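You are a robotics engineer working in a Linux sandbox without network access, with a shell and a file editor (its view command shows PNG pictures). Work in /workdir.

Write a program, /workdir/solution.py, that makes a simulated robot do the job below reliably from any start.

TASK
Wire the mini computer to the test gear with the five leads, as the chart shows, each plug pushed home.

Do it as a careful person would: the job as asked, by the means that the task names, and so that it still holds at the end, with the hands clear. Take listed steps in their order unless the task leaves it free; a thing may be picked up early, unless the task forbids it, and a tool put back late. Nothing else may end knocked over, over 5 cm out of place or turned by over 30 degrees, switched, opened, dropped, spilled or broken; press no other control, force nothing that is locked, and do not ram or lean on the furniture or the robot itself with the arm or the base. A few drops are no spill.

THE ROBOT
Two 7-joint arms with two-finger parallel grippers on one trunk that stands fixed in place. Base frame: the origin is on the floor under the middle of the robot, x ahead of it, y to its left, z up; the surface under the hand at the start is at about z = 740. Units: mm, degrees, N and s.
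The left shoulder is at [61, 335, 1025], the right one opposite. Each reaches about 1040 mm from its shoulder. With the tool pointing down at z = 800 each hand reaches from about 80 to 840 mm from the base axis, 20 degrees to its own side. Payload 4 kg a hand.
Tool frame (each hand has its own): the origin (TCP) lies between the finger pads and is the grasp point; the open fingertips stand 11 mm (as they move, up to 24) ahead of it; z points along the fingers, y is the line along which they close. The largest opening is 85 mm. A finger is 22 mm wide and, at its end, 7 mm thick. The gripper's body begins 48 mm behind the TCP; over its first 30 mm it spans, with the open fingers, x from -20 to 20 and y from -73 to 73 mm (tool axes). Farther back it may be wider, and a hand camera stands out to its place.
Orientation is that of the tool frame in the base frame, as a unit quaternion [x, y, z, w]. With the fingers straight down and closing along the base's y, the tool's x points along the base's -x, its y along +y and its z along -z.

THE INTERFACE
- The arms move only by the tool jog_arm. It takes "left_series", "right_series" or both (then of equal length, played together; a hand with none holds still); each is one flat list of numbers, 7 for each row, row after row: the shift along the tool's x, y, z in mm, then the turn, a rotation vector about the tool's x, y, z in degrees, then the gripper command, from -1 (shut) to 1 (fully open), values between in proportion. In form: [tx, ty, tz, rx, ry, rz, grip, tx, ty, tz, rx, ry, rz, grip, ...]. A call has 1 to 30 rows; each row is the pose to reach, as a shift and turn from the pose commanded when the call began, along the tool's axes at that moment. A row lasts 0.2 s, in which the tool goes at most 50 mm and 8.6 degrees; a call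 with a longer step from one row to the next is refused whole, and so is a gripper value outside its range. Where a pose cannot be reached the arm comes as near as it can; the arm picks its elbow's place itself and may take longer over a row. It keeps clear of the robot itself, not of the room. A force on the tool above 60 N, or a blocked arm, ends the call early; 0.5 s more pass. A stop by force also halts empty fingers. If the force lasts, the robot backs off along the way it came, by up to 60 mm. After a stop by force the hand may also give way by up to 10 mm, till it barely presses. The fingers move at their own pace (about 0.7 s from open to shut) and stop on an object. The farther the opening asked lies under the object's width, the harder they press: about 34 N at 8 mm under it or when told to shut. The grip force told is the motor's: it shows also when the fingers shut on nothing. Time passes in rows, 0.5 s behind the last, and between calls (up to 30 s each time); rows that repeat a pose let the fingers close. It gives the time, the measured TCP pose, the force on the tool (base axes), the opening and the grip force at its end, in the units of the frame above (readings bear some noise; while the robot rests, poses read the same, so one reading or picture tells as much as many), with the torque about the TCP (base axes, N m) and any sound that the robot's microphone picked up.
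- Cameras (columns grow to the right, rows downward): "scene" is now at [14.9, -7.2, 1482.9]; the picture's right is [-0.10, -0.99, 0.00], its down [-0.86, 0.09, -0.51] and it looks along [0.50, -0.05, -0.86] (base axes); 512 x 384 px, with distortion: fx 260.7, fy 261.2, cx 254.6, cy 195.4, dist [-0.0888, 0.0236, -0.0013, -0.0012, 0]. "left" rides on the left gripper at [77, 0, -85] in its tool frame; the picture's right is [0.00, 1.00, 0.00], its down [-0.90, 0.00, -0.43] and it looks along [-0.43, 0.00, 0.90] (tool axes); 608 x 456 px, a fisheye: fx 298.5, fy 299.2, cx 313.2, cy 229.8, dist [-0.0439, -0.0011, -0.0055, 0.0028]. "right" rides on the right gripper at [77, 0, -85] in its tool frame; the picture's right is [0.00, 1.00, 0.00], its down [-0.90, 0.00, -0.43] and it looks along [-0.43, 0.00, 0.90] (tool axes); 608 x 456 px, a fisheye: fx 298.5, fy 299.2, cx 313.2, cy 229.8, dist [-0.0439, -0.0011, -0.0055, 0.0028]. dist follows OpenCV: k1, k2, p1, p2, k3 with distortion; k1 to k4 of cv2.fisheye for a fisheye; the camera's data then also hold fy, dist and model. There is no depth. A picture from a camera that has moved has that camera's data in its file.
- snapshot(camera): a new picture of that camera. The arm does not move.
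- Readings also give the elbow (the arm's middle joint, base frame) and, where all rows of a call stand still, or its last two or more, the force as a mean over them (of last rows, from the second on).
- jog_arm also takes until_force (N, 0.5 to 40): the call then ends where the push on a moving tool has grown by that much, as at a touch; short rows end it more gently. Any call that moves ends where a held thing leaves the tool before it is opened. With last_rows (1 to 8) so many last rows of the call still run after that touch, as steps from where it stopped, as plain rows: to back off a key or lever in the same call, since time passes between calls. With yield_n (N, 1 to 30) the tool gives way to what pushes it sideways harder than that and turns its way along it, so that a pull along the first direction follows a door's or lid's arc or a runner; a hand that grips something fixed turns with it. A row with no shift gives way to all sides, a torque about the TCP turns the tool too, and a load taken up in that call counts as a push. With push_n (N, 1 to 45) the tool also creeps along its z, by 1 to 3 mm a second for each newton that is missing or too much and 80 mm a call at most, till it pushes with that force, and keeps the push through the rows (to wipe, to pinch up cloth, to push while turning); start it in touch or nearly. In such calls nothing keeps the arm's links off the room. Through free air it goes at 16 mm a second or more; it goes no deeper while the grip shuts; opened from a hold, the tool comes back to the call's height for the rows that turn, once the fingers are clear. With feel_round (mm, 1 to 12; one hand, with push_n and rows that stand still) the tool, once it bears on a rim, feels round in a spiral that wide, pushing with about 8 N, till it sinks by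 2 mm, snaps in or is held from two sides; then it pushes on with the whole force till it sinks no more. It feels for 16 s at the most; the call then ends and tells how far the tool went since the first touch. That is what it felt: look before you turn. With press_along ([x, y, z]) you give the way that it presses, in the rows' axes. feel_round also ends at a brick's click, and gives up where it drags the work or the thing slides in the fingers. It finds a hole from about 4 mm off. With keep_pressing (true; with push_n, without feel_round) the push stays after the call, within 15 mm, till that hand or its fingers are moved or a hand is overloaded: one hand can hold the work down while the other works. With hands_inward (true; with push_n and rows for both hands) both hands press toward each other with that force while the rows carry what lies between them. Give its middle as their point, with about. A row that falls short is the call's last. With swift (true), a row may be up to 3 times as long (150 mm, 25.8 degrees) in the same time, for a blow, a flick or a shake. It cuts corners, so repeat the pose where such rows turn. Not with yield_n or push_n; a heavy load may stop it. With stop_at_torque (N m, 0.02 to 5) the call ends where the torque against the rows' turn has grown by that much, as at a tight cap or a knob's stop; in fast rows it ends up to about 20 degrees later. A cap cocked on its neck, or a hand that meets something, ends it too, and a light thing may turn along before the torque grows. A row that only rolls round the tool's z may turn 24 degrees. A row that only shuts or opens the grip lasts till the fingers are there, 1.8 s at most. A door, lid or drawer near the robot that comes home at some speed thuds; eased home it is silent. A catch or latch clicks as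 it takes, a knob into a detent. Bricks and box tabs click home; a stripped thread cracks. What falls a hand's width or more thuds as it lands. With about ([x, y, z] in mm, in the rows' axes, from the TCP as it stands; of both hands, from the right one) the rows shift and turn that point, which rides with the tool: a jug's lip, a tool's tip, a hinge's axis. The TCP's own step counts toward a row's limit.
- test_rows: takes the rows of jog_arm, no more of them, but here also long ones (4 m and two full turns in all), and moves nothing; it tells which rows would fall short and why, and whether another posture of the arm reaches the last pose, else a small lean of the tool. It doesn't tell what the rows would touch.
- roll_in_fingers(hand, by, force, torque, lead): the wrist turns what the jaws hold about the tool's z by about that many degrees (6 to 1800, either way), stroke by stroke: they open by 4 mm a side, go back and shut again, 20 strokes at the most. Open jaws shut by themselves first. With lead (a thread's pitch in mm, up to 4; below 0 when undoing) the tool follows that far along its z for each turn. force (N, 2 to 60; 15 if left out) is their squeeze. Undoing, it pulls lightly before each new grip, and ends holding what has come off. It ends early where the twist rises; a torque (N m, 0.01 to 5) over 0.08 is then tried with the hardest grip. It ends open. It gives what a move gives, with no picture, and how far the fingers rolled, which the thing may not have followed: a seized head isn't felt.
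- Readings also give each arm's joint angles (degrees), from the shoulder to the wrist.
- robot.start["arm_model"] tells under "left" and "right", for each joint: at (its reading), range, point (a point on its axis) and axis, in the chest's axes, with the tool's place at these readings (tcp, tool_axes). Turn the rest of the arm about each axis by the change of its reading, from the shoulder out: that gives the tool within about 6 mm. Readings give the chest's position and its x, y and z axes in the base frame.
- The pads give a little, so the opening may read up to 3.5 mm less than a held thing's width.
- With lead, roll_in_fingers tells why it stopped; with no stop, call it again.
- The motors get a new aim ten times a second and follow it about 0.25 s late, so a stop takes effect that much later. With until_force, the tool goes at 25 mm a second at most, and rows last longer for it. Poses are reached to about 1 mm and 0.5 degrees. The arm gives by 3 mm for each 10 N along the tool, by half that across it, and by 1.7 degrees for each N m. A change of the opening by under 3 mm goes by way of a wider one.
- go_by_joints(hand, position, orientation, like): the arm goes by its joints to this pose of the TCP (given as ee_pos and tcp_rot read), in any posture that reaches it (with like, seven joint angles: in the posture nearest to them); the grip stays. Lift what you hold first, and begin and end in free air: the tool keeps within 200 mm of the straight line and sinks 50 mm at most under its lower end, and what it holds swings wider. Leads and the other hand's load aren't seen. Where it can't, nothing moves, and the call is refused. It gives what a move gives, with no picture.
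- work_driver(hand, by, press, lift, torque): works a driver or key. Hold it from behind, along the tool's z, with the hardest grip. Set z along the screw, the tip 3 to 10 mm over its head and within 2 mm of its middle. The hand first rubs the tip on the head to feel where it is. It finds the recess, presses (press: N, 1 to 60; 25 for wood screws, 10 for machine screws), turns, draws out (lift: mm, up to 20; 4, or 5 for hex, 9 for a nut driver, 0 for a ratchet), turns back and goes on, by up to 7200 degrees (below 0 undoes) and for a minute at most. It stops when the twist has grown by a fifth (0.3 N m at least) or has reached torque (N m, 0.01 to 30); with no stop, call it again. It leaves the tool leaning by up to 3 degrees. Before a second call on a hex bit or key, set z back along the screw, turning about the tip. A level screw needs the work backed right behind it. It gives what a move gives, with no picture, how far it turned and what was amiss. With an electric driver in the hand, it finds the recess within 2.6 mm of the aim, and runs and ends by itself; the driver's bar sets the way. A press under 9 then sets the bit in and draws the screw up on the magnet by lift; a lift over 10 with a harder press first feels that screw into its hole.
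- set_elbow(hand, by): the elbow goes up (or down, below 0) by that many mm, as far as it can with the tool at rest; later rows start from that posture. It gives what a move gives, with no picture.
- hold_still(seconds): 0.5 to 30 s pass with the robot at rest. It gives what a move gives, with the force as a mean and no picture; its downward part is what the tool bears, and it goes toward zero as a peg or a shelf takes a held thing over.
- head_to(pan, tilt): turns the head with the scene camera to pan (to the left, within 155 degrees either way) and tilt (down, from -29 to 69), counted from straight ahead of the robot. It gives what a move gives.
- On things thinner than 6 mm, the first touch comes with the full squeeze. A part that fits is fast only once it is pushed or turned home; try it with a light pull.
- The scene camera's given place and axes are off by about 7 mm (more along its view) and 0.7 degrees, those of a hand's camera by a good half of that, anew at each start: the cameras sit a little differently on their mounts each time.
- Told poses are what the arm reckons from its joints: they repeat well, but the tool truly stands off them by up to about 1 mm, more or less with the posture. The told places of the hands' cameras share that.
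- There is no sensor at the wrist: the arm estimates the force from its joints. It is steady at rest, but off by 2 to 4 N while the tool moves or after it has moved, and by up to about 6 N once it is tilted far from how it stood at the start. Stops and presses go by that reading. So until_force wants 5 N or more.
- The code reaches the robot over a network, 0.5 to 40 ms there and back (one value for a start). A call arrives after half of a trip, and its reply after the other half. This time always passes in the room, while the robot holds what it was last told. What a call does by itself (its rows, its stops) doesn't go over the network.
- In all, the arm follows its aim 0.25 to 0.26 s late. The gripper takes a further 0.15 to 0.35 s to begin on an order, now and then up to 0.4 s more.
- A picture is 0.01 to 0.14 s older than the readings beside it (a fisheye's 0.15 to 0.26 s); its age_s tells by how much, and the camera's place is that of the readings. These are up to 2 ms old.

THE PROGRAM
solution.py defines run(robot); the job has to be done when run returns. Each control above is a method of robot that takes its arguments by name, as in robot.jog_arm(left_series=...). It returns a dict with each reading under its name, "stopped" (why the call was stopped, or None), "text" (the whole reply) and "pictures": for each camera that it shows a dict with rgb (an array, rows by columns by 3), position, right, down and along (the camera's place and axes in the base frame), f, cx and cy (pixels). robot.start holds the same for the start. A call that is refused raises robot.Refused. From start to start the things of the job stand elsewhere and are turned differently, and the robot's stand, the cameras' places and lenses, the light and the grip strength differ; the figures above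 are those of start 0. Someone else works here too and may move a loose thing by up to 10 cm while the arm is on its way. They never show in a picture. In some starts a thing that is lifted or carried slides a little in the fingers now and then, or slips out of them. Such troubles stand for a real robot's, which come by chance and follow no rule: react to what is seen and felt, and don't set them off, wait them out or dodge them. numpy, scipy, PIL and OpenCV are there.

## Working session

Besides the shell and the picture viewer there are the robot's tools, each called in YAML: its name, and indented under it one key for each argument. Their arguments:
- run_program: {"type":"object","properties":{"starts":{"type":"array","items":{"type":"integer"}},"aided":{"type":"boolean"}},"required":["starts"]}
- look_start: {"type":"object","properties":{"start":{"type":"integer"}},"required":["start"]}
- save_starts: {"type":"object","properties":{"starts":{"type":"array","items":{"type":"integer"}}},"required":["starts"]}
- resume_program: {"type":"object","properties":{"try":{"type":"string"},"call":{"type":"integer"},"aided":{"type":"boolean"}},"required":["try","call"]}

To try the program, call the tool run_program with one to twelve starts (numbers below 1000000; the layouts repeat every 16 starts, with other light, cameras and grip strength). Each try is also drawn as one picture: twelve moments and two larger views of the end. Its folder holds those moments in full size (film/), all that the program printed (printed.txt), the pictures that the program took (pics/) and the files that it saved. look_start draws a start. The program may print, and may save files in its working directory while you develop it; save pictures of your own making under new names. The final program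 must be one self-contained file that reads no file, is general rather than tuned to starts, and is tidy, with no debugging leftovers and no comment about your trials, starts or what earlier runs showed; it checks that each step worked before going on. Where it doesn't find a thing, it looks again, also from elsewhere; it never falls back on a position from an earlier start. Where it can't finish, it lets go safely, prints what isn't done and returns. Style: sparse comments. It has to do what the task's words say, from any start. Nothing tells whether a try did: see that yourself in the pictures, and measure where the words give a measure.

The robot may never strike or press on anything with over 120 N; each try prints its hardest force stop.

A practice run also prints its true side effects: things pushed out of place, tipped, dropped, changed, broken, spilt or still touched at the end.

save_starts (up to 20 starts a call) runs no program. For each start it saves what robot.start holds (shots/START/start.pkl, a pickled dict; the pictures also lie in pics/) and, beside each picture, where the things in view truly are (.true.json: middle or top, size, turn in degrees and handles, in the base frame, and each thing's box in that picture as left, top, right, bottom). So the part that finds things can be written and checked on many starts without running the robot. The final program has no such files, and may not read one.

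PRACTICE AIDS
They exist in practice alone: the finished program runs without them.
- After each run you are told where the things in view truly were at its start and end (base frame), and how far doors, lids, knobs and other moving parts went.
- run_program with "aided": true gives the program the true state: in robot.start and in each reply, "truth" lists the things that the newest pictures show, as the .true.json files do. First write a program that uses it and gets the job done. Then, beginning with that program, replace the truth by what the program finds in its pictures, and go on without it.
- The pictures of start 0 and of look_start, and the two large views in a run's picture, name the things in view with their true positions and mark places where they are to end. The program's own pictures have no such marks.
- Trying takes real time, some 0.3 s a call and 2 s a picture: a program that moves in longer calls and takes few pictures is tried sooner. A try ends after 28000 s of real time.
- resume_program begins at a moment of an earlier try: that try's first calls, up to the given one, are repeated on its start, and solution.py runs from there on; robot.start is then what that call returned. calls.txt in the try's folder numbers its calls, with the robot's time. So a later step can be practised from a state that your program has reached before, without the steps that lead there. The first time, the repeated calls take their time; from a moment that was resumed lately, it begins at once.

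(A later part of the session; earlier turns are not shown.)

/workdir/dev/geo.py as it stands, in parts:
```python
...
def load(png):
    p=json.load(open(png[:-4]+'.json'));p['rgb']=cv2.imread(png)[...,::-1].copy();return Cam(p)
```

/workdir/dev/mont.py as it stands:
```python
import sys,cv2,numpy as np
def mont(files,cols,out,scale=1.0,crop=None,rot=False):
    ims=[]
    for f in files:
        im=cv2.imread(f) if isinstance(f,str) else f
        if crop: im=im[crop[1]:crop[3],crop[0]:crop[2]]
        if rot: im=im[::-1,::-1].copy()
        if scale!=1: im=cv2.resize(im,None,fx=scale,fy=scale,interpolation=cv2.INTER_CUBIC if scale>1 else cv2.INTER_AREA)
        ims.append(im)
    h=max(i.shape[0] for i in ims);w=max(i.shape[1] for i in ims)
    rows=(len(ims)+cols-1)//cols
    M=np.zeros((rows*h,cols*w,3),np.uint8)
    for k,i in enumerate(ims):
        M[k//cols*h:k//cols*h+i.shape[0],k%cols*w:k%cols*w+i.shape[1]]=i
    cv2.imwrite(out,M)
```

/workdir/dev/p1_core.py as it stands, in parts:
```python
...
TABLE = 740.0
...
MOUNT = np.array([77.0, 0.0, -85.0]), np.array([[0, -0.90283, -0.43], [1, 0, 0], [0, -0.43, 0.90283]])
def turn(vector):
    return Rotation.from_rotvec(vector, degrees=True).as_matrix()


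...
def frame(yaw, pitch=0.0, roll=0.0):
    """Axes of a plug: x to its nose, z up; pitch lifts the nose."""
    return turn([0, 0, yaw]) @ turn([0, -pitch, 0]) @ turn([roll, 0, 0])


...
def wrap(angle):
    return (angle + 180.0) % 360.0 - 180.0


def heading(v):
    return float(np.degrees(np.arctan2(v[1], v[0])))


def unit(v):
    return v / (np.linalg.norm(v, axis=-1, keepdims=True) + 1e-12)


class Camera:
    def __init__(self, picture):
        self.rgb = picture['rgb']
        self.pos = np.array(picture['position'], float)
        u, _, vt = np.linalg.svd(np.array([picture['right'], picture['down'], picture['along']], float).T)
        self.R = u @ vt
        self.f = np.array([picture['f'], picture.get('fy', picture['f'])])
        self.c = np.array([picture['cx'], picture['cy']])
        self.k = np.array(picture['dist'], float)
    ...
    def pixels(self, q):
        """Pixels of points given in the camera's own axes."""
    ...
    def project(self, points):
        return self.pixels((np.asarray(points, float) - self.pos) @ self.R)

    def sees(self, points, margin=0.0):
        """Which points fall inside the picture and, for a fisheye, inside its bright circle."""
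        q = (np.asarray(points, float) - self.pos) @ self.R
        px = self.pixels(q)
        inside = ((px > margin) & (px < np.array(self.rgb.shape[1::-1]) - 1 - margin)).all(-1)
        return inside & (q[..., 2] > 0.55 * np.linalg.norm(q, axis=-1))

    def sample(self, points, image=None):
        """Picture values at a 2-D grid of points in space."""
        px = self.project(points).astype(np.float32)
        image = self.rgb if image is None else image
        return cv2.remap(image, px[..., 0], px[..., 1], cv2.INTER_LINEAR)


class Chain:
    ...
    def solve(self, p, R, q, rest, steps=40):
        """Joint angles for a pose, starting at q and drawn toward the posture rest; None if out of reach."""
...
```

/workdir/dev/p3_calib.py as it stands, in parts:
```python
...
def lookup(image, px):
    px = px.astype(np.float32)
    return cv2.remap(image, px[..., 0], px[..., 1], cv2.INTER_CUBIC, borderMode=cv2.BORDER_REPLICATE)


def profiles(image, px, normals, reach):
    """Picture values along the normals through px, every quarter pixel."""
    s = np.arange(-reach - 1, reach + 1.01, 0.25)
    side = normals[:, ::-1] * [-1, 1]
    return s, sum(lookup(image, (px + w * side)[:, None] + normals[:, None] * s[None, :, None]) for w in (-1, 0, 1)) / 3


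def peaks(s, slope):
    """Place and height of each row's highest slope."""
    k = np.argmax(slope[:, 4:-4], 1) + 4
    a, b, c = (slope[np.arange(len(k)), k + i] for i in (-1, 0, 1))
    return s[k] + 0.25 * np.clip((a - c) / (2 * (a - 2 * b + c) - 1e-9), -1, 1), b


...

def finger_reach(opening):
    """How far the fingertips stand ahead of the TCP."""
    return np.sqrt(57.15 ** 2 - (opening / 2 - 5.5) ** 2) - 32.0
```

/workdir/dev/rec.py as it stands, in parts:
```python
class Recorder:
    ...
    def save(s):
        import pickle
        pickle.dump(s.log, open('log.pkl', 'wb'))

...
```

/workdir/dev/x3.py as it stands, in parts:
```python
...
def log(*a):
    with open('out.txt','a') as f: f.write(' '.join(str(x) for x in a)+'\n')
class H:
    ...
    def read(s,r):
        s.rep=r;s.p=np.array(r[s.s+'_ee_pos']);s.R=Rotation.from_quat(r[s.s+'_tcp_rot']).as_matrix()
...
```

View /workdir/view/a.png

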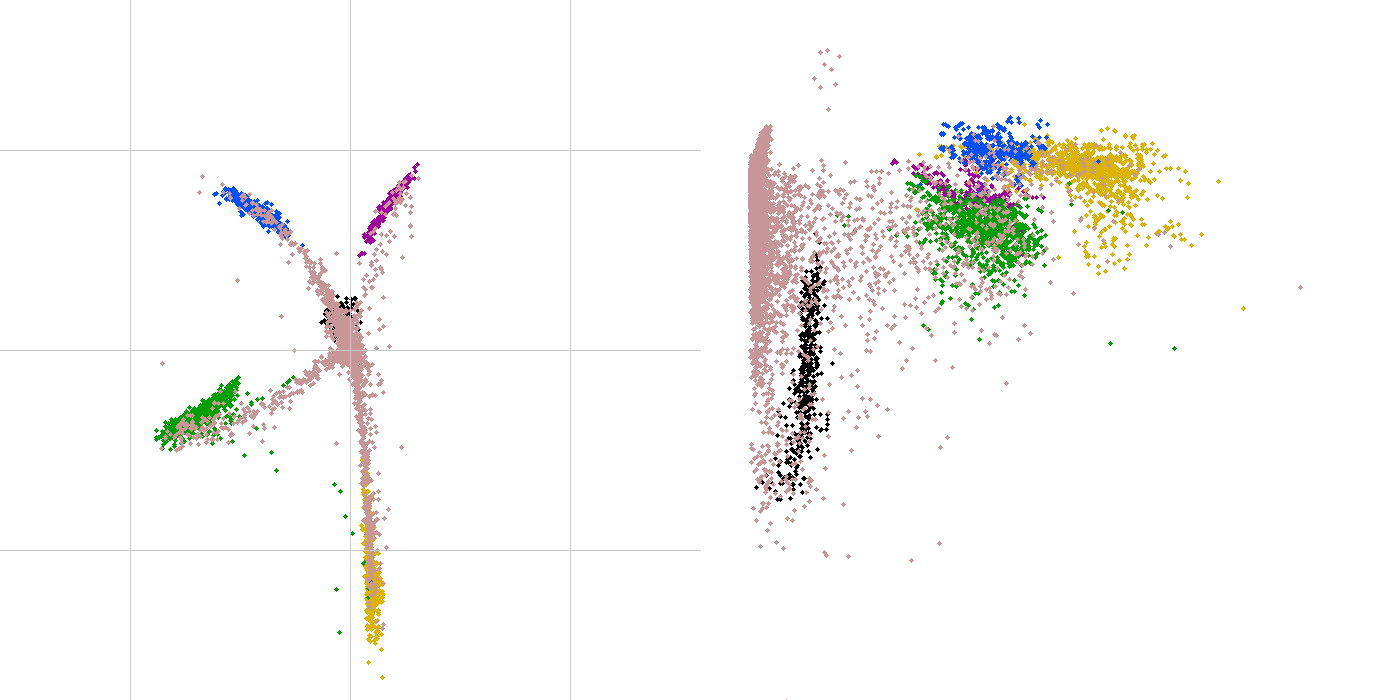

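```bash
cd /workdir; cat > dev/p4_plug.py <<'EOF'


def prism(x0, x1, size0, size1, round_):
    """Corners of a solid between two cross-sections (width, height) along x."""
    a = np.radians(np.arange(0, 360, 22.5))
    ring = np.c_[np.cos(a), np.sin(a)] if round_ else np.array([[1, 1], [1, -1], [-1, -1], [-1, 1.0]])
    return np.concatenate([np.c_[np.full(len(ring), x), ring * size / 2] for x, size in ((x0, size0), (x1, size1))])


class Kind:
    """A lead and the shape of its plugs; a plug's origin is the middle of its body."""

    def __init__(self, name, length, width, height, nose, hole, hue):
        self.name, self.length, self.width, self.height, self.nose, self.hole, self.hue = name, length, width, height, nose, hole, hue
        self.round = width == height
        self.body = prism(-length / 2, length / 2, (width, height), (width, height), self.round)
        self.sleeve = prism(-length / 2, -length / 2 - 9, 6.5, 5.0, True)
        self.tip = np.array([length / 2 + nose, 0, 0])
        self.tail = np.array([-length / 2 - 9, 0, 0])


# hue: log(red / green) and log(blue / green) of the sheath, with the table's colour taken as neutral.
KINDS = POWER, VIDEO, NET, USB, SOUND = (
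    Kind('power', 28, 11, 11, 9, (6.3, 6.3), None),
    Kind('video', 30, 21, 11, 9, (15.3, 5.5), (0.17, 0.66)),
    Kind('net', 23, 15, 13, 14, (12.8, 8.8), (0.09, -1.0)),
    Kind('usb', 27, 17, 9, 10, (13.2, 5.6), (-0.38, 0.65)),
    Kind('sound', 26, 10, 10, 14, (4.5, 4.5), (-0.65, -0.33)))


def colour_maps(camera, table_points):
    """For each lead, how much each pixel looks like it (0 to 1)."""
    shown = camera.shows(table_points)
    table = np.median(camera.sample(table_points)[shown], 0) if shown.sum() > 20 else np.array([166.0, 153, 120])
    n = cv2.GaussianBlur((camera.rgb / table).astype(np.float32), (0, 0), 0.6)
    logs = np.log(n + 0.05)
    grey = np.array([-0.03, 0.08], np.float32)
    hue = np.stack([logs[..., 0] - logs[..., 1], logs[..., 2] - logs[..., 1]], -1) - grey
    maps = {}
    for kind in KINDS[1:]:
        own = (kind.hue - grey).astype(np.float32)
        maps[kind] = np.clip(hue @ own / (own @ own), 0, 1) * np.clip((unit(hue) @ unit(own) - 0.88) / 0.07, 0, 1)
    bright = n.max(-1)
    ground = np.clip(cv2.blur(cv2.morphologyEx(bright, cv2.MORPH_CLOSE, np.ones((41, 41))), (15, 15)), 0.5, 1.4)
    maps[POWER] = np.clip((0.8 - bright / ground) / 0.4, 0, 1) * np.clip(1.8 - 3 * np.max(list(maps.values()), 0), 0, 1)
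    return maps


def contour(camera, corners, p, R, spacing=2.0):
    """Points (plug frame) on the outline of a convex solid, their outward normals in the picture, and the outline."""
    px = camera.project(p + corners @ R.T)
    first = cv2.convexHull(px.astype(np.float32), returnPoints=False)[:, 0]
    second = np.roll(first, -1)
    edge = px[second] - px[first]
    normal = unit(edge)[:, ::-1] * [1, -1]
    normal *= np.sign(((px[first] - px.mean(0)) * normal).sum(1))[:, None]
    ends = np.cumsum(np.linalg.norm(edge, axis=1))
    count = int(np.clip(ends[-1] * np.linalg.norm(p - camera.pos) / camera.f[0] / spacing, 8, 80))
    at = np.interp((np.arange(count) + 0.5) / count * ends[-1], np.r_[0, ends], np.arange(len(ends) + 1))
    k, t = at.astype(int), (at % 1)[:, None]
    return corners[first[k]] * (1 - t) + corners[second[k]] * t, normal[k], (px[first], normal)


def beyond(px, outline):
    """How far pixels lie outside a convex outline."""
    corners, normals = outline
    return (px @ normals.T - (corners * normals).sum(1)).max(-1)


class Plug:
    def __init__(self, kind, p, R):
        self.kind, self.p, self.R, self.score = kind, np.array(p, float), R, 0.0

    def at(self, points):
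        return self.p + np.asarray(points, float) @ self.R.T

    @property
    def yaw(self):
        return heading(self.R[:, 0])

    def moved(self, x):
        return Plug(self.kind, self.at(x[:3]), self.R @ turn(x[3:6]))

    def outline(self, camera):
        """Outline points of body and sleeve (plug frame), their pixels and their normals."""
        body, body_normals, body_hull = contour(camera, self.kind.body, self.p, self.R)
        sleeve, sleeve_normals, sleeve_hull = contour(camera, self.kind.sleeve, self.p, self.R)
        points, normals = np.r_[body, sleeve], np.r_[body_normals, sleeve_normals]
        px = camera.project(self.at(points))
        keep = np.r_[beyond(px[:len(body)], sleeve_hull) > 0.8,
                     (beyond(px[len(body):], body_hull) > 1) & (sleeve[:, 0] > self.kind.tail[0] + 0.5)]
        keep &= camera.shows(self.at(points)) & (self.kind is not POWER or camera.on_table(self.at(points)))
        return points[keep], px[keep], normals[keep]

    def match(self, camera, depth=1.6):
        """How well the picture shows this plug here, from 0 to 1; None if too little of it is in view."""
        points, px, normals = self.outline(camera)
        if len(points) < 16:
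            return None
        image = camera.maps[self.kind]
        reach = max(1.5, depth * camera.f[0] / np.linalg.norm(self.p - camera.pos))
        inner, outer = lookup(image, np.stack([px - reach * normals, px + reach * normals]))
        half = self.kind.length / 2
        axis = np.array([[x, 0, 0] for x in (-half - 11, -half - 7, -half - 3, -half / 2, 0, half / 2)])
        filled = lookup(image, camera.project(self.at(axis))[None])[0]
        return float(np.mean(np.clip(inner - outer, 0, 1)) * min(1.0, 0.3 + min(filled[:3].mean(), filled[3:].mean())))

    def fit(self, cameras, spread, reaches=(4.0, 2.5, 1.5)):
        """The plug moved onto its edges in the pictures; spread is how far each of the six moves may go."""
        x, spread = np.zeros(6), np.array(spread, float)
        for reach in reaches:
            found = []
            for camera in cameras:
                points, px, normals = self.moved(x).outline(camera)
                if len(points) < 12:
                    continue
                scale = camera.f[0] / np.linalg.norm(self.p - camera.pos)
                s, values = profiles(camera.maps[self.kind], px, normals, max(2, round(reach * scale)))
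                slope = -4 * ndimage.gaussian_filter1d(values, 3, order=1, mode='nearest')
                offset, height = peaks(s, slope * np.exp(-(s / s[-1]) ** 2 / 2))
                k = height > 0.07
                found.append((camera, points[k], (px + normals * offset[:, None])[k], normals[k]))
            if sum(len(f[1]) for f in found) < 12:
                break

            def misses(x):
                plug = self.moved(x)
                return np.concatenate([((c.project(plug.at(points)) - edges) * normals).sum(1) for c, points, edges, normals in found])
            for _ in range(3):
                r = misses(x)
                J = np.array([misses(x + d) - r for d in 0.05 * np.eye(6)]).T / 0.05
                w = 1 / (1 + (r / (0.5 * reach)) ** 2)
                x = x - np.linalg.solve(J.T @ (J * w[:, None]) + np.diag(spread ** -2), J.T @ (w * r) + x / spread ** 2)
        plug = self.moved(x)
        plug.score = max([m for m in (plug.match(c) for c in cameras) if m is not None], default=0.0)
        return plug


def lying(kind, xy, yaw, roll=0.0):
    return Plug(kind, [xy[0], xy[1], TABLE + (kind.width if roll else kind.height) / 2], frame(yaw, 0, roll))


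FLAT = (10, 10, 0.2, 0.5, 0.5, 15)
EOF
python3 - <<'EOF'
s=open('/workdir/dev/p1_core.py').read()
a=s.index('    def sees(');b=s.index('    def sample(')
s=s[:a]+'''    def shows(self, points):
        """Which points are inside a hand camera's picture and not behind the fingers."""
        q = (np.asarray(points, float) - self.pos) @ self.R
        px = self.pixels(q)
        inside = ((px > 3) & (px < np.array(self.rgb.shape[1::-1]) - 4)).all(-1) & (q[..., 2] > 0.55 * np.linalg.norm(q, axis=-1))
        p, R = self.hand
        eye, ray = (self.pos - p) @ R, q @ (self.R.T @ R)
        at = eye + ray * ((eye[0] - 11) / np.maximum(-ray[..., :1], 1e-3))
        side = np.abs(at[..., 1]) - self.opening / 2
        return inside & ((at[..., 2] > finger_reach(self.opening) + 2 - 0.7 * np.maximum(side - 20, 0)) | ((side < 1) & (at[..., 2] > -12)))

    def on_table(self, points):
        """Which points have the free table behind them."""
        ray = np.asarray(points, float) - self.pos
        return self.table(self.pos + ray * ((TABLE - self.pos[2]) / ray[..., 2:]))

'''+s[b:]
s=s.replace('''class Camera:''','''def finger_reach(opening):
    """How far the fingertips stand ahead of the TCP."""
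    return np.sqrt(57.15 ** 2 - (opening / 2 - 5.5) ** 2) - 32.0


class Camera:''')
open('/workdir/dev/p1_core.py','w').write(s)
s=open('/workdir/dev/p3_calib.py').read()
s=s[:s.index('\n\ndef finger_reach')]
open('/workdir/dev/p3_calib.py','w').write(s)
EOF
cat > dev/lib.py <<'EOF'
import sys,glob,pickle,json,os,time
sys.path.insert(0,'/workdir/dev')
for _f in sorted(glob.glob('/workdir/dev/p[0-9]_*.py')): exec(compile(open(_f).read(),_f,'exec'))
from mont import mont
np.set_printoptions(precision=2,suppress=True,linewidth=200)
def loadpic(png):
    p=json.load(open(png[:-4]+'.json'));p['rgb']=cv2.imread(png)[...,::-1].copy();return p
P0,R0=MOUNT
GAUGE=np.zeros(6)
def handcam(png,x):
    c=Camera(loadpic(png));side='left' if 'left' in png else 'right'
    R=c.R@R0.T;p=c.pos-R@np.array([76.8,0,-83.2 if side=='left' else -85.4])
    c.hand=p,R;c.pos=p+R@(P0+x[:3]+GAUGE[:3]);c.R=R@turn(GAUGE[3:])@R0@turn(x[3:6]);c.side=side;c.file=png;c.opening=85;return c
def survey(s):
    X=pickle.load(open('/workdir/dev/fingers.pkl','rb'))[1]
    d=glob.glob(f'/workdir/runs/00[57]_start{s}')[0]
    return {h:[handcam(f,X[s,h]) for f in sorted(glob.glob(f'{d}/pics/*_{h}.png'))] for h in ('left','right')}
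def truth(s): return json.load(open(f'/workdir/shots/{s%16}/pics/000_scene.true.json'))['things']
SURV=[0,1,2,3,4,5,6,8,10,11,13,15]
def grid(o,ex,ey,w,h,res):
    a,b=np.meshgrid(np.arange(w)*res,np.arange(h)*res)
    return np.array(o,float)+a[...,None]*np.array(ex,float)+b[...,None]*np.array(ey,float)
BYCOL=dict(zip(('black','purple','yellow','blue','green'),KINDS))
def true_plugs(things):
    out=[]
    for t in things:
        if 'plug' in t['name']:
            k=BYCOL[t['name'].split()[0]];F=frame(t['yaw']+90)
            out.append(Plug(k,np.array(t['centre'],float)+F[:,0]*(9-k.nose)/2,F))
    return out
def rowxy(V):
    p=V['left'][1].hand[0];return 482+50*round((p[0]+80-482)/50),-20+50*round((p[1]-330+20)/50)
def prep(c,x0,y0):
    c.table=lambda P:(P[...,0]<x0-2)&(P[...,0]>x0-283)
    c.maps=colour_maps(c,grid([x0-20,y0+420,740],[0,-1,0],[-1,0,0],170,50,5));return c
EOF
cat > dev/t12.py <<'EOF'
from lib import *
ims=[]
for s,h,i in [(4,'left',1),(3,'left',7),(10,'right',5)]:
    V=survey(s);x0,y0=rowxy(V);c=prep(V[h][i],x0,y0)
    m=np.zeros(c.rgb.shape,np.float32)
    for k,col in zip(KINDS,[(255,255,255),(255,0,200),(0,255,255),(255,120,0),(0,255,0)]): m+=c.maps[k][...,None]*np.array(col,np.float32)
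    im=c.rgb[...,::-1].copy()
    g=grid([x0,y0+460,740],[0,-1,0],[-1,0,0],93,29,10)
    for u in c.project(g[c.shows(g)]).astype(int): im[u[1],u[0]]=(0,0,255)
    ims+=[im[:330],np.clip(m,0,255).astype(np.uint8)[:330]]
mont(ims,2,'/workdir/view/a.png',rot=True)
EOF
cd dev; python3 t12.py
```

```text
(no output)
```

View /workdir/view/a.png

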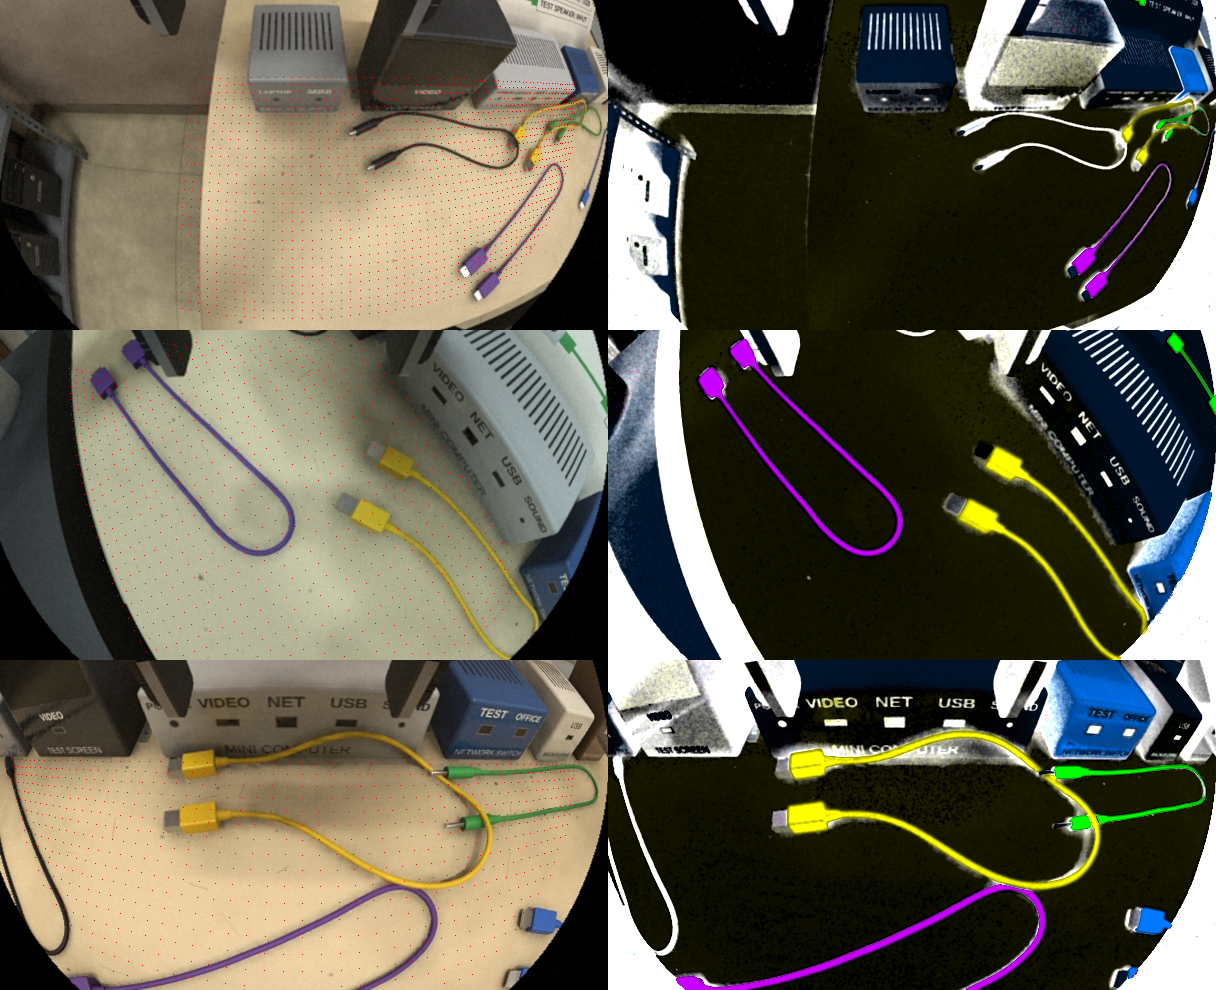

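```bash
cd /workdir; python3 - <<'EOF'
s=open('/workdir/dev/p4_plug.py').read()
s=s.replace('''    maps[POWER] = np.clip((0.8 - bright / ground) / 0.4, 0, 1) * np.clip(1.8 - 3 * np.max(list(maps.values()), 0), 0, 1)
''','''    dark = np.clip((0.8 - bright / ground) / 0.4, 0, 1) * np.clip(1.8 - 3 * np.max(list(maps.values()), 0), 0, 1)
    # Shadows keep the table's hue; the black sheath is greyer.
    sheath = dark * np.clip((cv2.blur(hue[..., 1], (3, 3)) + 0.06) / 0.06, 0, 1)
    maps[POWER] = np.minimum(dark, 1.5 * cv2.dilate(sheath, np.ones((3, 3))))
''')
open('/workdir/dev/p4_plug.py','w').write(s)
s=open('/workdir/dev/lib.py').read()
s=s.replace("return 482+50*round((p[0]+80-482)/50),","s=int(V['left'][1].file.split('start')[1].split('/')[0]);cx=[t for t in truth(s) if 'chart' in t['name']][0]['centre'][0];return 482+50*round((cx-690)/50),")
open('/workdir/dev/lib.py','w').write(s)
EOF
cat > dev/t13.py <<'EOF'
from lib import *
D=[]
t0=time.time()
for s in SURV:
    V=survey(s);x0,y0=rowxy(V);print(s,x0,y0,end='; ')
    for h in V:
        for i,c in enumerate(V[h]):
            if i==0:continue
            prep(c,x0,y0)
            for T in true_plugs(truth(s)):
                if abs(T.p[2]-740-T.kind.height/2)>.7:continue
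                T=lying(T.kind,T.p,T.yaw)
                if not c.shows(T.at([T.kind.tip,T.kind.tail])).all() or np.linalg.norm(c.pos-T.p)>400:continue
                f=T.fit([c],FLAT)
                if f.score>.4:
                    ray=unit(T.p-c.pos);R=c.hand[1]
                    D.append((s,h=='left',i,KINDS.index(T.kind),f.score,np.linalg.norm(c.pos-T.p),*(f.p-T.p),wrap(f.yaw-T.yaw),*ray,*R.ravel(),*(T.R.T@(f.p-T.p))))
D=np.array(D);np.save('plugfit.npy',D);print(time.time()-t0,len(D))
for k in range(5):
    d=D[D[:,3]==k];print(KINDS[k].name,len(d),'score',np.percentile(d[:,4],[5,50]),'mean',d[:,6:10].mean(0),'sd',d[:,6:10].std(0),'own',d[:,-3:].mean(0))
EOF
cd dev; python3 t13.py
```

```text
0 482 -20; 1 532 130; 2 482 30; 3 482 30; 4 482 -20; 5 482 30; 6 532 30; 8 532 -20; 10 482 30; 11 582 -20; 13 482 30; 15 482 -20; 18.870516300201416 627
power 81 score [0.45 0.76] mean [ 0.22 -1.2  -0.01 -0.86] sd [1.03 1.39 0.01 1.55] own [-1.27 -0.   -0.01]
video 65 score [0.54 0.67] mean [ 0.2  -1.81 -0.03  1.42] sd [1.18 1.37 0.01 2.09] own [-1.97 -0.17 -0.03]
net 206 score [0.47 0.67] mean [ 0.06 -0.1  -0.02 -1.05] sd [1.01 1.27 0.01 2.3 ] own [-0.23 -0.06 -0.02]
usb 101 score [0.55 0.74] mean [ 0.4  -0.83 -0.02  0.63] sd [0.94 1.45 0.01 1.67] own [-0.9  -0.52 -0.02]
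sound 174 score [0.73 0.95] mean [-0.14 -1.03 -0.01 -0.38] sd [1.27 1.47 0.01 0.68] own [-0.95  0.07 -0.01]
```

```bash
cd /workdir; cat > dev/t14.py <<'EOF'
from lib import *
D=np.load('plugfit.npy');D=D[D[:,4]>.55]
e=D[:,6:8];ray=D[:,10:13];R=D[:,13:22].reshape(-1,3,3);d=D[:,5]
own=D[:,22:24];yaw=np.arctan2(e[:,1],e[:,0])-np.arctan2(own[:,1],own[:,0])
def proj(v):return (v-ray*(v[:,2]/ray[:,2])[:,None])[:,:2]
for rot in (0,1):
  for sel,name in ((D[:,1]>-1,'both'),(D[:,1]==1,'left'),(D[:,1]==0,'right')):
    cols=[proj(R[:,:,i]) for i in range(3)]
    if rot:cols+=[proj(np.cross(R[:,:,i],ray*d[:,None]))*np.pi/180 for i in range(3)]
    cols+=[np.c_[np.cos(yaw),np.sin(yaw)]*(D[:,3]==k)[:,None] for k in range(5)]
    A=np.stack(cols,-1)[sel].reshape(-1,len(cols));b=e[sel].ravel()
    f=least_squares(lambda x:np.r_[A@x-b,.1*x],np.zeros(len(cols)),loss='soft_l1',f_scale=.7)
    print(name,f.x,'rms',np.std(A@f.x-b),np.median(abs(A@f.x-b)))
    if name=='both':
        r=(b-A@f.x).reshape(-1,2)
        print('  per start/hand',[(int(s),r[(D[:,0]==s)&(D[:,1]==h)].mean(0).round(1).tolist()) for s in SURV[:6] for h in (1,0)])
EOF
cd dev; python3 t14.py
```

```text
both [-0.2   0.14  0.31 -1.1  -2.   -0.3  -0.76 -1.13] rms 1.174699874383515 0.7164289989738721
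  per start/hand [(0, [-1.5, -1.1]), (0, [0.8, -0.4]), (1, [-0.0, 0.0]), (1, [-0.4, 1.0]), (2, [-0.1, -0.1]), (2, [0.4, -1.0]), (3, [0.4, 0.3]), (3, [-0.4, 0.3]), (4, [0.7, -0.6]), (4, [0.4, 1.0]), (5, [-0.2, 0.3]), (5, [-0.8, -1.6])]
left [-0.03  0.4   0.05 -1.39 -2.44 -0.54 -1.62 -1.53] rms 1.1923988108904158 0.7309241590260075
right [-0.4  -0.01  0.6  -0.85 -1.27  0.   -0.45 -0.98] rms 1.0884004605826088 0.6802809380304741
both [-0.84  0.82  0.13  0.15  0.17  0.05 -0.98 -1.9  -0.34 -0.71 -1.09] rms 1.1525584095468795 0.6998191923347169
  per start/hand [(0, [-1.5, -1.1]), (0, [0.9, -0.3]), (1, [0.0, 0.1]), (1, [-0.5, 1.0]), (2, [-0.1, -0.3]), (2, [0.4, -1.0]), (3, [0.4, 0.2]), (3, [-0.5, 0.2]), (4, [0.7, -0.5]), (4, [0.4, 1.0]), (5, [-0.2, 0.3]), (5, [-0.8, -1.5])]
left [-0.59  0.82 -0.01  0.09  0.15  0.   -1.31 -2.31 -0.61 -1.58 -1.45] rms 1.1883361525078218 0.7204535623492676
right [-1.11  0.74  0.34  0.16  0.2   0.05 -0.48 -1.31 -0.02 -0.44 -0.96] rms 1.058400845608955 0.6706526806669211
```

```bash
cd /workdir; cat > dev/t15.py <<'EOF'
from lib import *
SO=[313,357,195,76,38,0,-38,-76,-149,-191,-275,-372]
rows=[]
for s in (0,1,3,4,6,10,11,13):
    V=survey(s);x0,y0=rowxy(V);cams=V['left'][2:]+V['right'][2:]
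    ims=[]
    for y in SO:
        S=np.array([x0,y0+y,778.]);cs=[c for c in cams if c.shows(S[None])[0]]
        c=min(cs,key=lambda c:np.linalg.norm(c.pos-S))
        im=c.sample(grid(S+[0,21,24],[0,-1,0],[0,0,-1],105,100,.4)).astype(np.float32)
        im=np.clip(im*110/np.median(im),0,255).astype(np.uint8)[...,::-1].copy()
        im[60,:6]=im[60,-6:]=im[-6:,52]=(0,0,255);ims.append(im)
    rows+=ims
mont(rows,12,'/workdir/view/a.png')
EOF
cd dev; python3 t15.py
```

```text
(no output)
```

View /workdir/view/a.png

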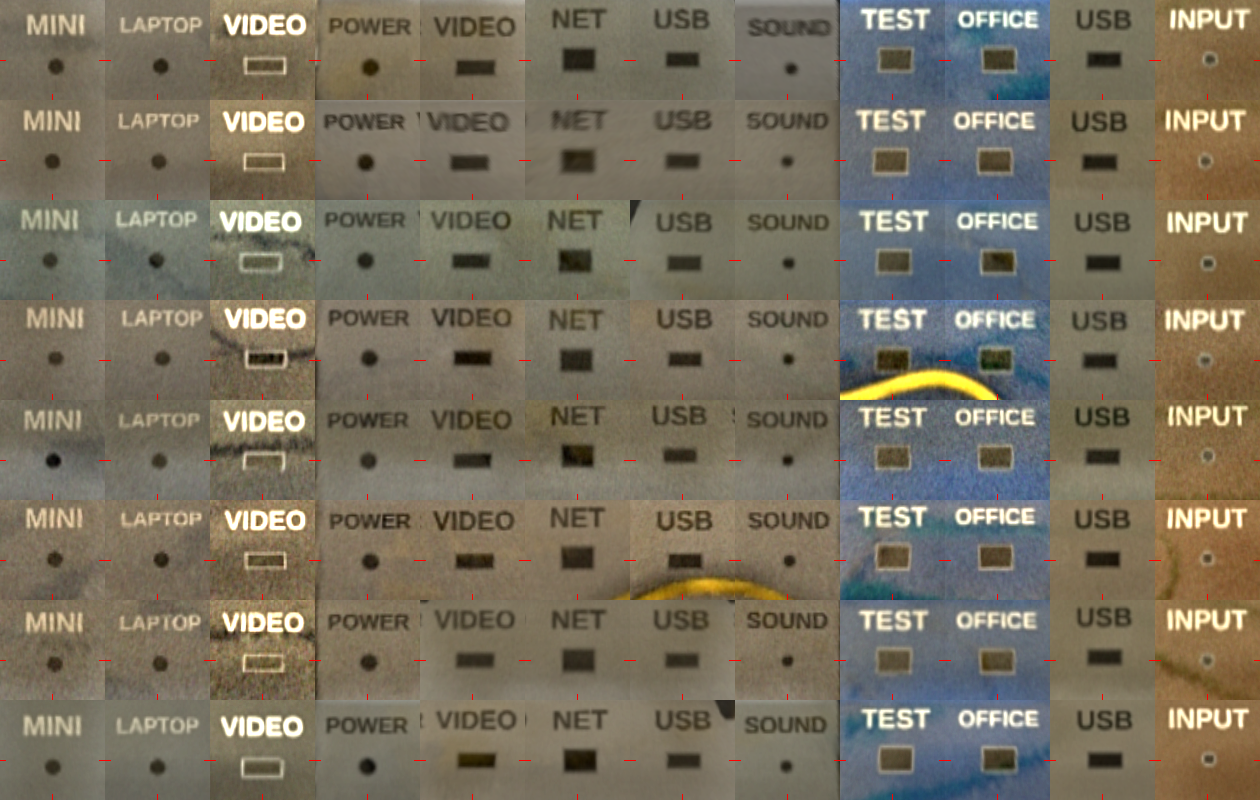

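```bash
cd /workdir; python3 - <<'EOF'
s=open('/workdir/dev/p4_plug.py').read()
s=s[:s.index('FLAT = ')]+'''FLAT = (10, 10, 0.2, 0.5, 0.5, 15)


def guess_plug(kind, image, grid, seed):
    """The two likeliest ways, heading opposite, for a plug to lie near a cell of a top view."""
    half, side = kind.length / 2, kind.width / 2
    zones = [(1.0, [(x, y) for x in np.linspace(2 - half, half - 2, 5) for y in (2 - side, 0, side - 2)]),
             (-0.6, [(x, y) for x in np.linspace(-half - 8, half, 6) for y in (-side - 4, side + 4)]),
             (-0.6, [(half + x, y) for x in (4, 7, 11) for y in (-2, 2)]),
             (-0.3, [(-half - 6, y) for y in (-6.5, 6.5)]),
             (0.6, [(-half - x, 0) for x in (3, 6, 9, 13)])]
    points = np.array([complex(*p) for _, zone in zones for p in zone])
    weights = np.array([w / len(zone) for w, zone in zones for _ in zone])
    yaws = np.arange(0.0, 360, 10)
    shifts = np.array([complex(x, y) for x in (-9, -6, -3, 0, 3, 6, 9) for y in (-2, 0, 2)])
    centres = complex(*grid[seed][:2]) + np.exp(1j * np.radians(yaws))[:, None] * shifts
    at = (centres[..., None] + np.exp(1j * np.radians(yaws))[:, None, None] * points).reshape(-1, len(points))
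    origin, down, right = (complex(*v[:2]) for v in (grid[0, 0], grid[1, 0] - grid[0, 0], grid[0, 1] - grid[0, 0]))
    scores = (lookup(image, np.stack([((at - origin) / right).real, ((at - origin) / down).real], -1)) @ weights).reshape(centres.shape)
    best = np.argmax(scores.max(1))
    other = np.argmax(np.where(np.abs(wrap(yaws - yaws[best])) > 100, scores.max(1), -9))
    spots = [(centres[k, np.argmax(scores[k])], yaws[k]) for k in (best, other) if scores[k].max() > 0.5]
    return [lying(kind, (c.real, c.imag), yaw) for c, yaw in spots]


def find_plugs(kind, cameras, grid):
    """Plugs of a kind that lie on the part of the table under a grid of 1.5 mm, best first."""
    grid = grid + UP * kind.height / 2
    found = []
    for camera in cameras:
        image = camera.sample(grid, camera.maps[kind]) * (camera.shows(grid) & camera.table(grid))
        if kind is POWER:
            image *= camera.on_table(grid)
        thick = cv2.GaussianBlur(image, (0, 0), 2)
        seeds = np.argwhere((thick > 0.55) & (thick == cv2.dilate(thick, np.ones((13, 13)))))
        for seed in sorted(map(tuple, seeds), key=lambda s: -thick[s])[:8]:
            if any(np.linalg.norm(plug.p - grid[seed]) < 9 and plug.score > 0.55 for plug in found):
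                continue
            for guess in guess_plug(kind, image, grid, seed):
                views = sorted(cameras, key=lambda c: np.linalg.norm(c.pos - guess.p) + 1000 * (guess.match(c) is None))[:2]
                found.append(guess.fit(views, FLAT))
    plugs = []
    for plug in sorted(found, key=lambda plug: -plug.score):
        if plug.score > 0.25 and not any(overlap(plug, other) for other in plugs):
            plugs.append(plug)
    return plugs


def overlap(a, b):
    along, across, _ = np.abs((a.p - b.p) @ b.R)
    return along < b.kind.length * 0.8 and across < b.kind.height * 0.8
'''
open('/workdir/dev/p4_plug.py','w').write(s)
EOF
cat > dev/t16.py <<'EOF'
from lib import *
for s in SURV:
    V=survey(s);x0,y0=rowxy(V);cams=[prep(V[h][i],x0,y0) for h in V for i in (1,)]
    t0=time.time();g=grid([x0,y0+460,740],[0,-1,0],[-1,0,0],620,192,1.5)
    T=true_plugs(truth(s));out=[]
    for k in KINDS:
        F=find_plugs(k,cams,g);o=k.name[:3]
        for t in [t for t in T if t.kind is k]:
            m=[f for f in F if np.linalg.norm((f.p-t.p)[:2])<6]
            if m: F.remove(m[0]);o+=' %.2f'%m[0].score+('' if abs(wrap(m[0].yaw-t.yaw))<8 else '(yaw%d)'%wrap(m[0].yaw-t.yaw))
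            else:o+=' MISS' if any(c.shows(t.p[None])[0] for c in cams) else ' out'
        o+=''.join(' F%.2f'%f.score for f in F);out.append(o)
    print(s,'%.1fs'%(time.time()-t0),' | '.join(out))
EOF
cd dev; python3 t16.py
```

```text
0 0.6s pow 0.70 0.66 | vid 0.63 0.67 | net 0.57(yaw179) 0.56 | usb 0.85 0.77 | sou 0.95 0.95
1 0.6s pow 0.73 0.80 F0.53 | vid 0.57 0.63 | net 0.61 0.57 | usb 0.86 0.69 | sou 0.89 0.90
2 0.6s pow MISS 0.62 F0.66 F0.61 | vid 0.51 0.60 | net 0.54 0.56 | usb 0.69 0.68 | sou 0.91 0.91
3 0.6s pow 0.80 0.76 | vid 0.51 0.53 | net 0.46 0.50 | usb 0.70 0.70 | sou 0.92 0.93
4 0.7s pow 0.77 0.71 F0.56 | vid 0.56 0.54 | net 0.49(yaw-10) 0.54(yaw-8) | usb 0.63 0.60 | sou 0.66 0.75(yaw-8)
5 0.7s pow MISS 0.47 F0.92 F0.89 F0.79 F0.67 | vid 0.61 0.68 | net 0.60 0.58 | usb 0.73 0.73 | sou MISS MISS F0.94 F0.91 F0.34
6 0.6s pow 0.68 0.65 | vid 0.57 0.66 | net 0.55 0.58 | usb 0.76 0.70 | sou 0.90 0.92 F0.35 F0.29
8 0.5s pow 0.85 0.68 | vid 0.66 0.57 | net 0.49(yaw-8) 0.54 | usb 0.83 0.73 | sou 0.85 0.86
10 0.6s pow 0.63 0.93 | vid 0.62 0.60 | net 0.56 0.60 | usb 0.72 0.73 | sou 0.55 0.95
11 0.5s pow 0.62 MISS F0.62 | vid 0.65 0.61 | net 0.53 0.54(yaw-8) | usb 0.70 0.72 | sou 0.85 0.83
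13 0.7s pow 0.91 0.86 | vid 0.62 0.66 | net 0.56 0.55 | usb 0.70 0.70 | sou 0.89 0.93
15 0.7s pow 0.71 0.66 F0.70 F0.59 F0.34 F0.31 | vid 0.54 0.61 | net 0.44 0.56 | usb 0.79 0.79 | sou 0.93 0.93
```

```bash
cd /workdir; cat >> dev/lib.py <<'EOF'
def crop(c,plug,size=200,mm=32,kind=None,draw=True):
    u=c.project(plug.p);k=size/(2*mm*c.f[0]/np.linalg.norm(c.pos-plug.p))
    M=np.array([[-k,0,size/2+k*u[0]],[0,-k,size/2+k*u[1]]])
    a=cv2.warpAffine(c.rgb[...,::-1].copy(),M,(size,size),flags=cv2.INTER_CUBIC)
    b=cv2.warpAffine((c.maps[plug.kind]*255).astype(np.uint8),M,(size,size));b=np.dstack([b]*3)
    if draw:
        for q in plug.outline(c)[1]@M[:,:2].T+M[:,2]:
            for im in (a,b):cv2.circle(im,tuple(int(v) for v in np.round(q)),1,(0,0,255),-1)
    cv2.putText(a,'%.2f'%plug.score,(2,14),0,.5,(255,255,255),1)
    return np.hstack([a,b])
EOF
cat > dev/t17.py <<'EOF'
from lib import *
ims=[]
for s,k in [(0,NET),(2,POWER),(5,POWER),(11,POWER),(15,POWER),(4,NET),(1,POWER),(3,VIDEO)]:
    V=survey(s);x0,y0=rowxy(V);cams=[prep(V[h][i],x0,y0) for h in V for i in (1,)]
    g=grid([x0,y0+460,740],[0,-1,0],[-1,0,0],620,192,1.5)
    for f in find_plugs(k,cams,g)[:4 if s in (5,15,2) else 3]:
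        c=max(cams,key=lambda c:f.match(c) or 0);ims.append(crop(c,f,160))
mont(ims,4,'/workdir/view/a.png')
EOF
cd dev; python3 t17.py
```

```text
(no output)
```

View /workdir/view/a.png

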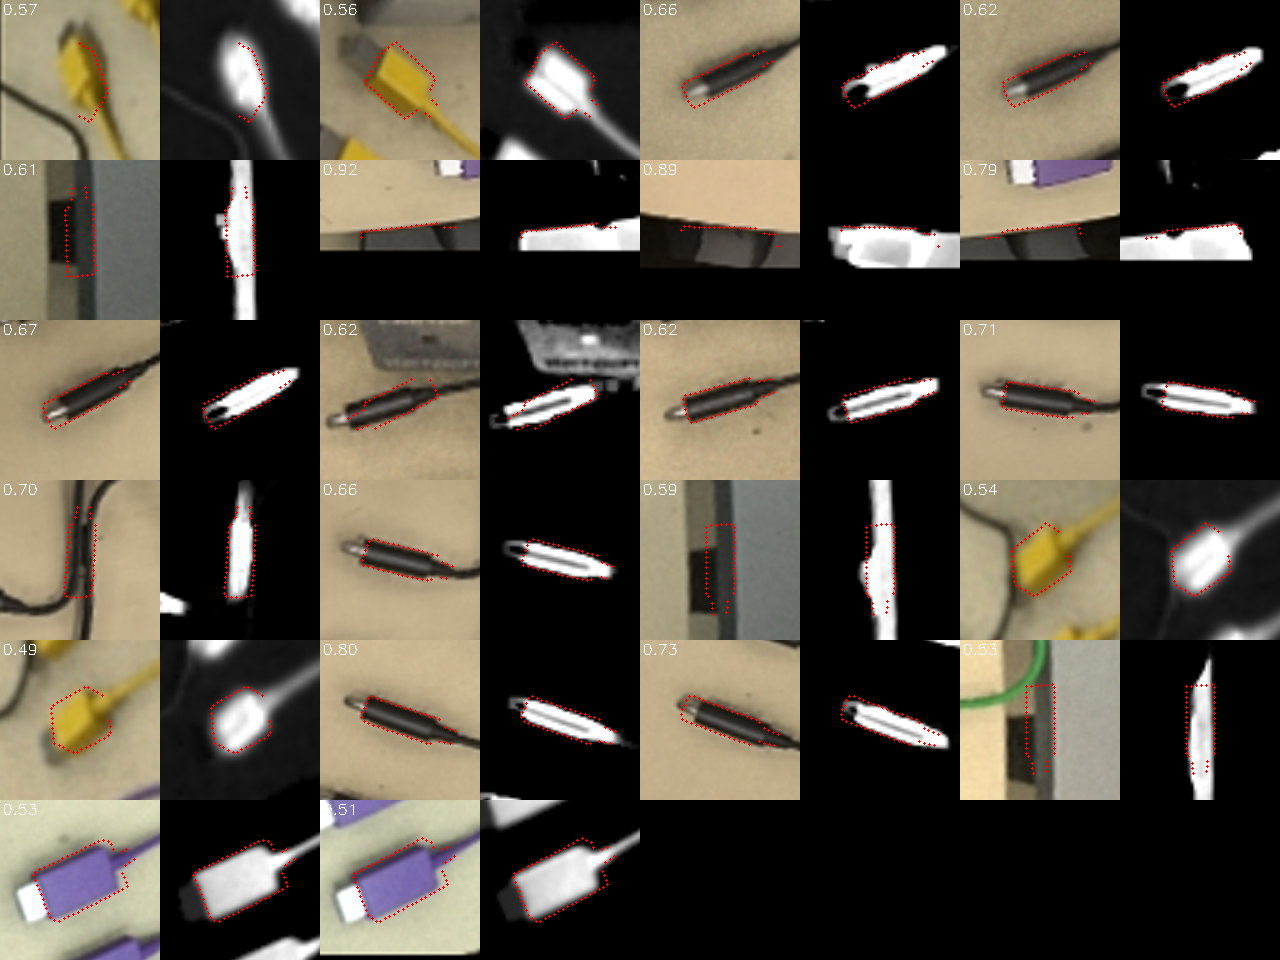

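```bash
cd /workdir; python3 - <<'EOF'
s=open('/workdir/dev/p4_plug.py').read()
a=s.index('    dark = np.clip((0.8');b=s.index('    return maps')
s=s[:a]+'''    maps[POWER] = np.clip((0.8 - bright / ground) / 0.55, 0, 1) * np.clip(1.8 - 3 * np.max(list(maps.values()), 0), 0, 1)
'''+s[b:]
open('/workdir/dev/p4_plug.py','w').write(s)
s=open('/workdir/dev/lib.py').read()
s=s.replace("(P[...,0]>x0-283)","(P[...,0]>x0-268)&(P[...,1]>y0-452)&(P[...,1]<y0+432)")
open('/workdir/dev/lib.py','w').write(s)
EOF
cat > dev/t18.py <<'EOF'
from lib import *
best={k:[] for k in KINDS}
for s in SURV:
    V=survey(s);x0,y0=rowxy(V)
    for c in V['left'][1:]+V['right'][1:]:
        for T in true_plugs(truth(s)):
            if abs(T.p[2]-740-T.kind.height/2)>.7 or (s==5 and T.kind is SOUND):continue
            T=lying(T.kind,T.p,T.yaw)
            if c.shows(T.at([T.kind.tip,T.kind.tail])).all(): best[T.kind].append((np.degrees(np.arccos(unit(c.pos-T.p)[2])),np.linalg.norm(c.pos-T.p),c,T,x0,y0))
ims=[]
for k in KINDS:
    b=sorted(best[k],key=lambda x:x[1]*(1+x[0]/25))[:10];acc=[]
    for a,d,c,T,x0,y0 in b:
        prep(c,x0,y0);f=T.fit([c],FLAT)
        z=0 if k.round else k.height/2
        im=c.sample(f.at(grid([-35,15,z],[1,0,0],[0,-1,0],560,240,.125))).astype(np.float32);acc.append(im*150/np.median(im))
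    print(k.name,[(int(x[0]),int(x[1])) for x in b])
    for im in (acc[0],np.median(acc,0)):
        im=np.clip(im,0,255).astype(np.uint8)[...,::-1].copy()
        for x in (-k.length/2-9,-k.length/2,k.length/2,k.length/2+k.nose): u=int((x+35)*8);im[::3,u]=(0,0,255)
        for y in (-k.width/2,k.width/2): im[int((15+y)*8),::3]=(0,0,255)
        ims.append(im)
mont(ims,2,'/workdir/view/a.png')
EOF
cd dev; python3 t18.py
```

```text
power [(14, 159), (15, 163), (18, 161), (23, 158), (21, 165), (22, 172), (26, 162), (28, 165), (29, 166), (25, 181)]
video [(5, 204), (7, 199), (6, 204), (9, 191), (12, 204), (16, 203), (16, 206), (16, 214), (20, 201), (28, 181)]
net [(7, 156), (10, 155), (10, 161), (12, 156), (4, 206), (17, 151), (15, 158), (16, 155), (15, 168), (9, 196)]
usb [(3, 200), (3, 201), (13, 163), (5, 206), (8, 198), (9, 198), (10, 195), (9, 204), (9, 206), (11, 199)]
sound [(1, 200), (8, 158), (10, 166), (13, 166), (6, 206), (17, 165), (11, 204), (21, 163), (20, 167), (22, 166)]
```

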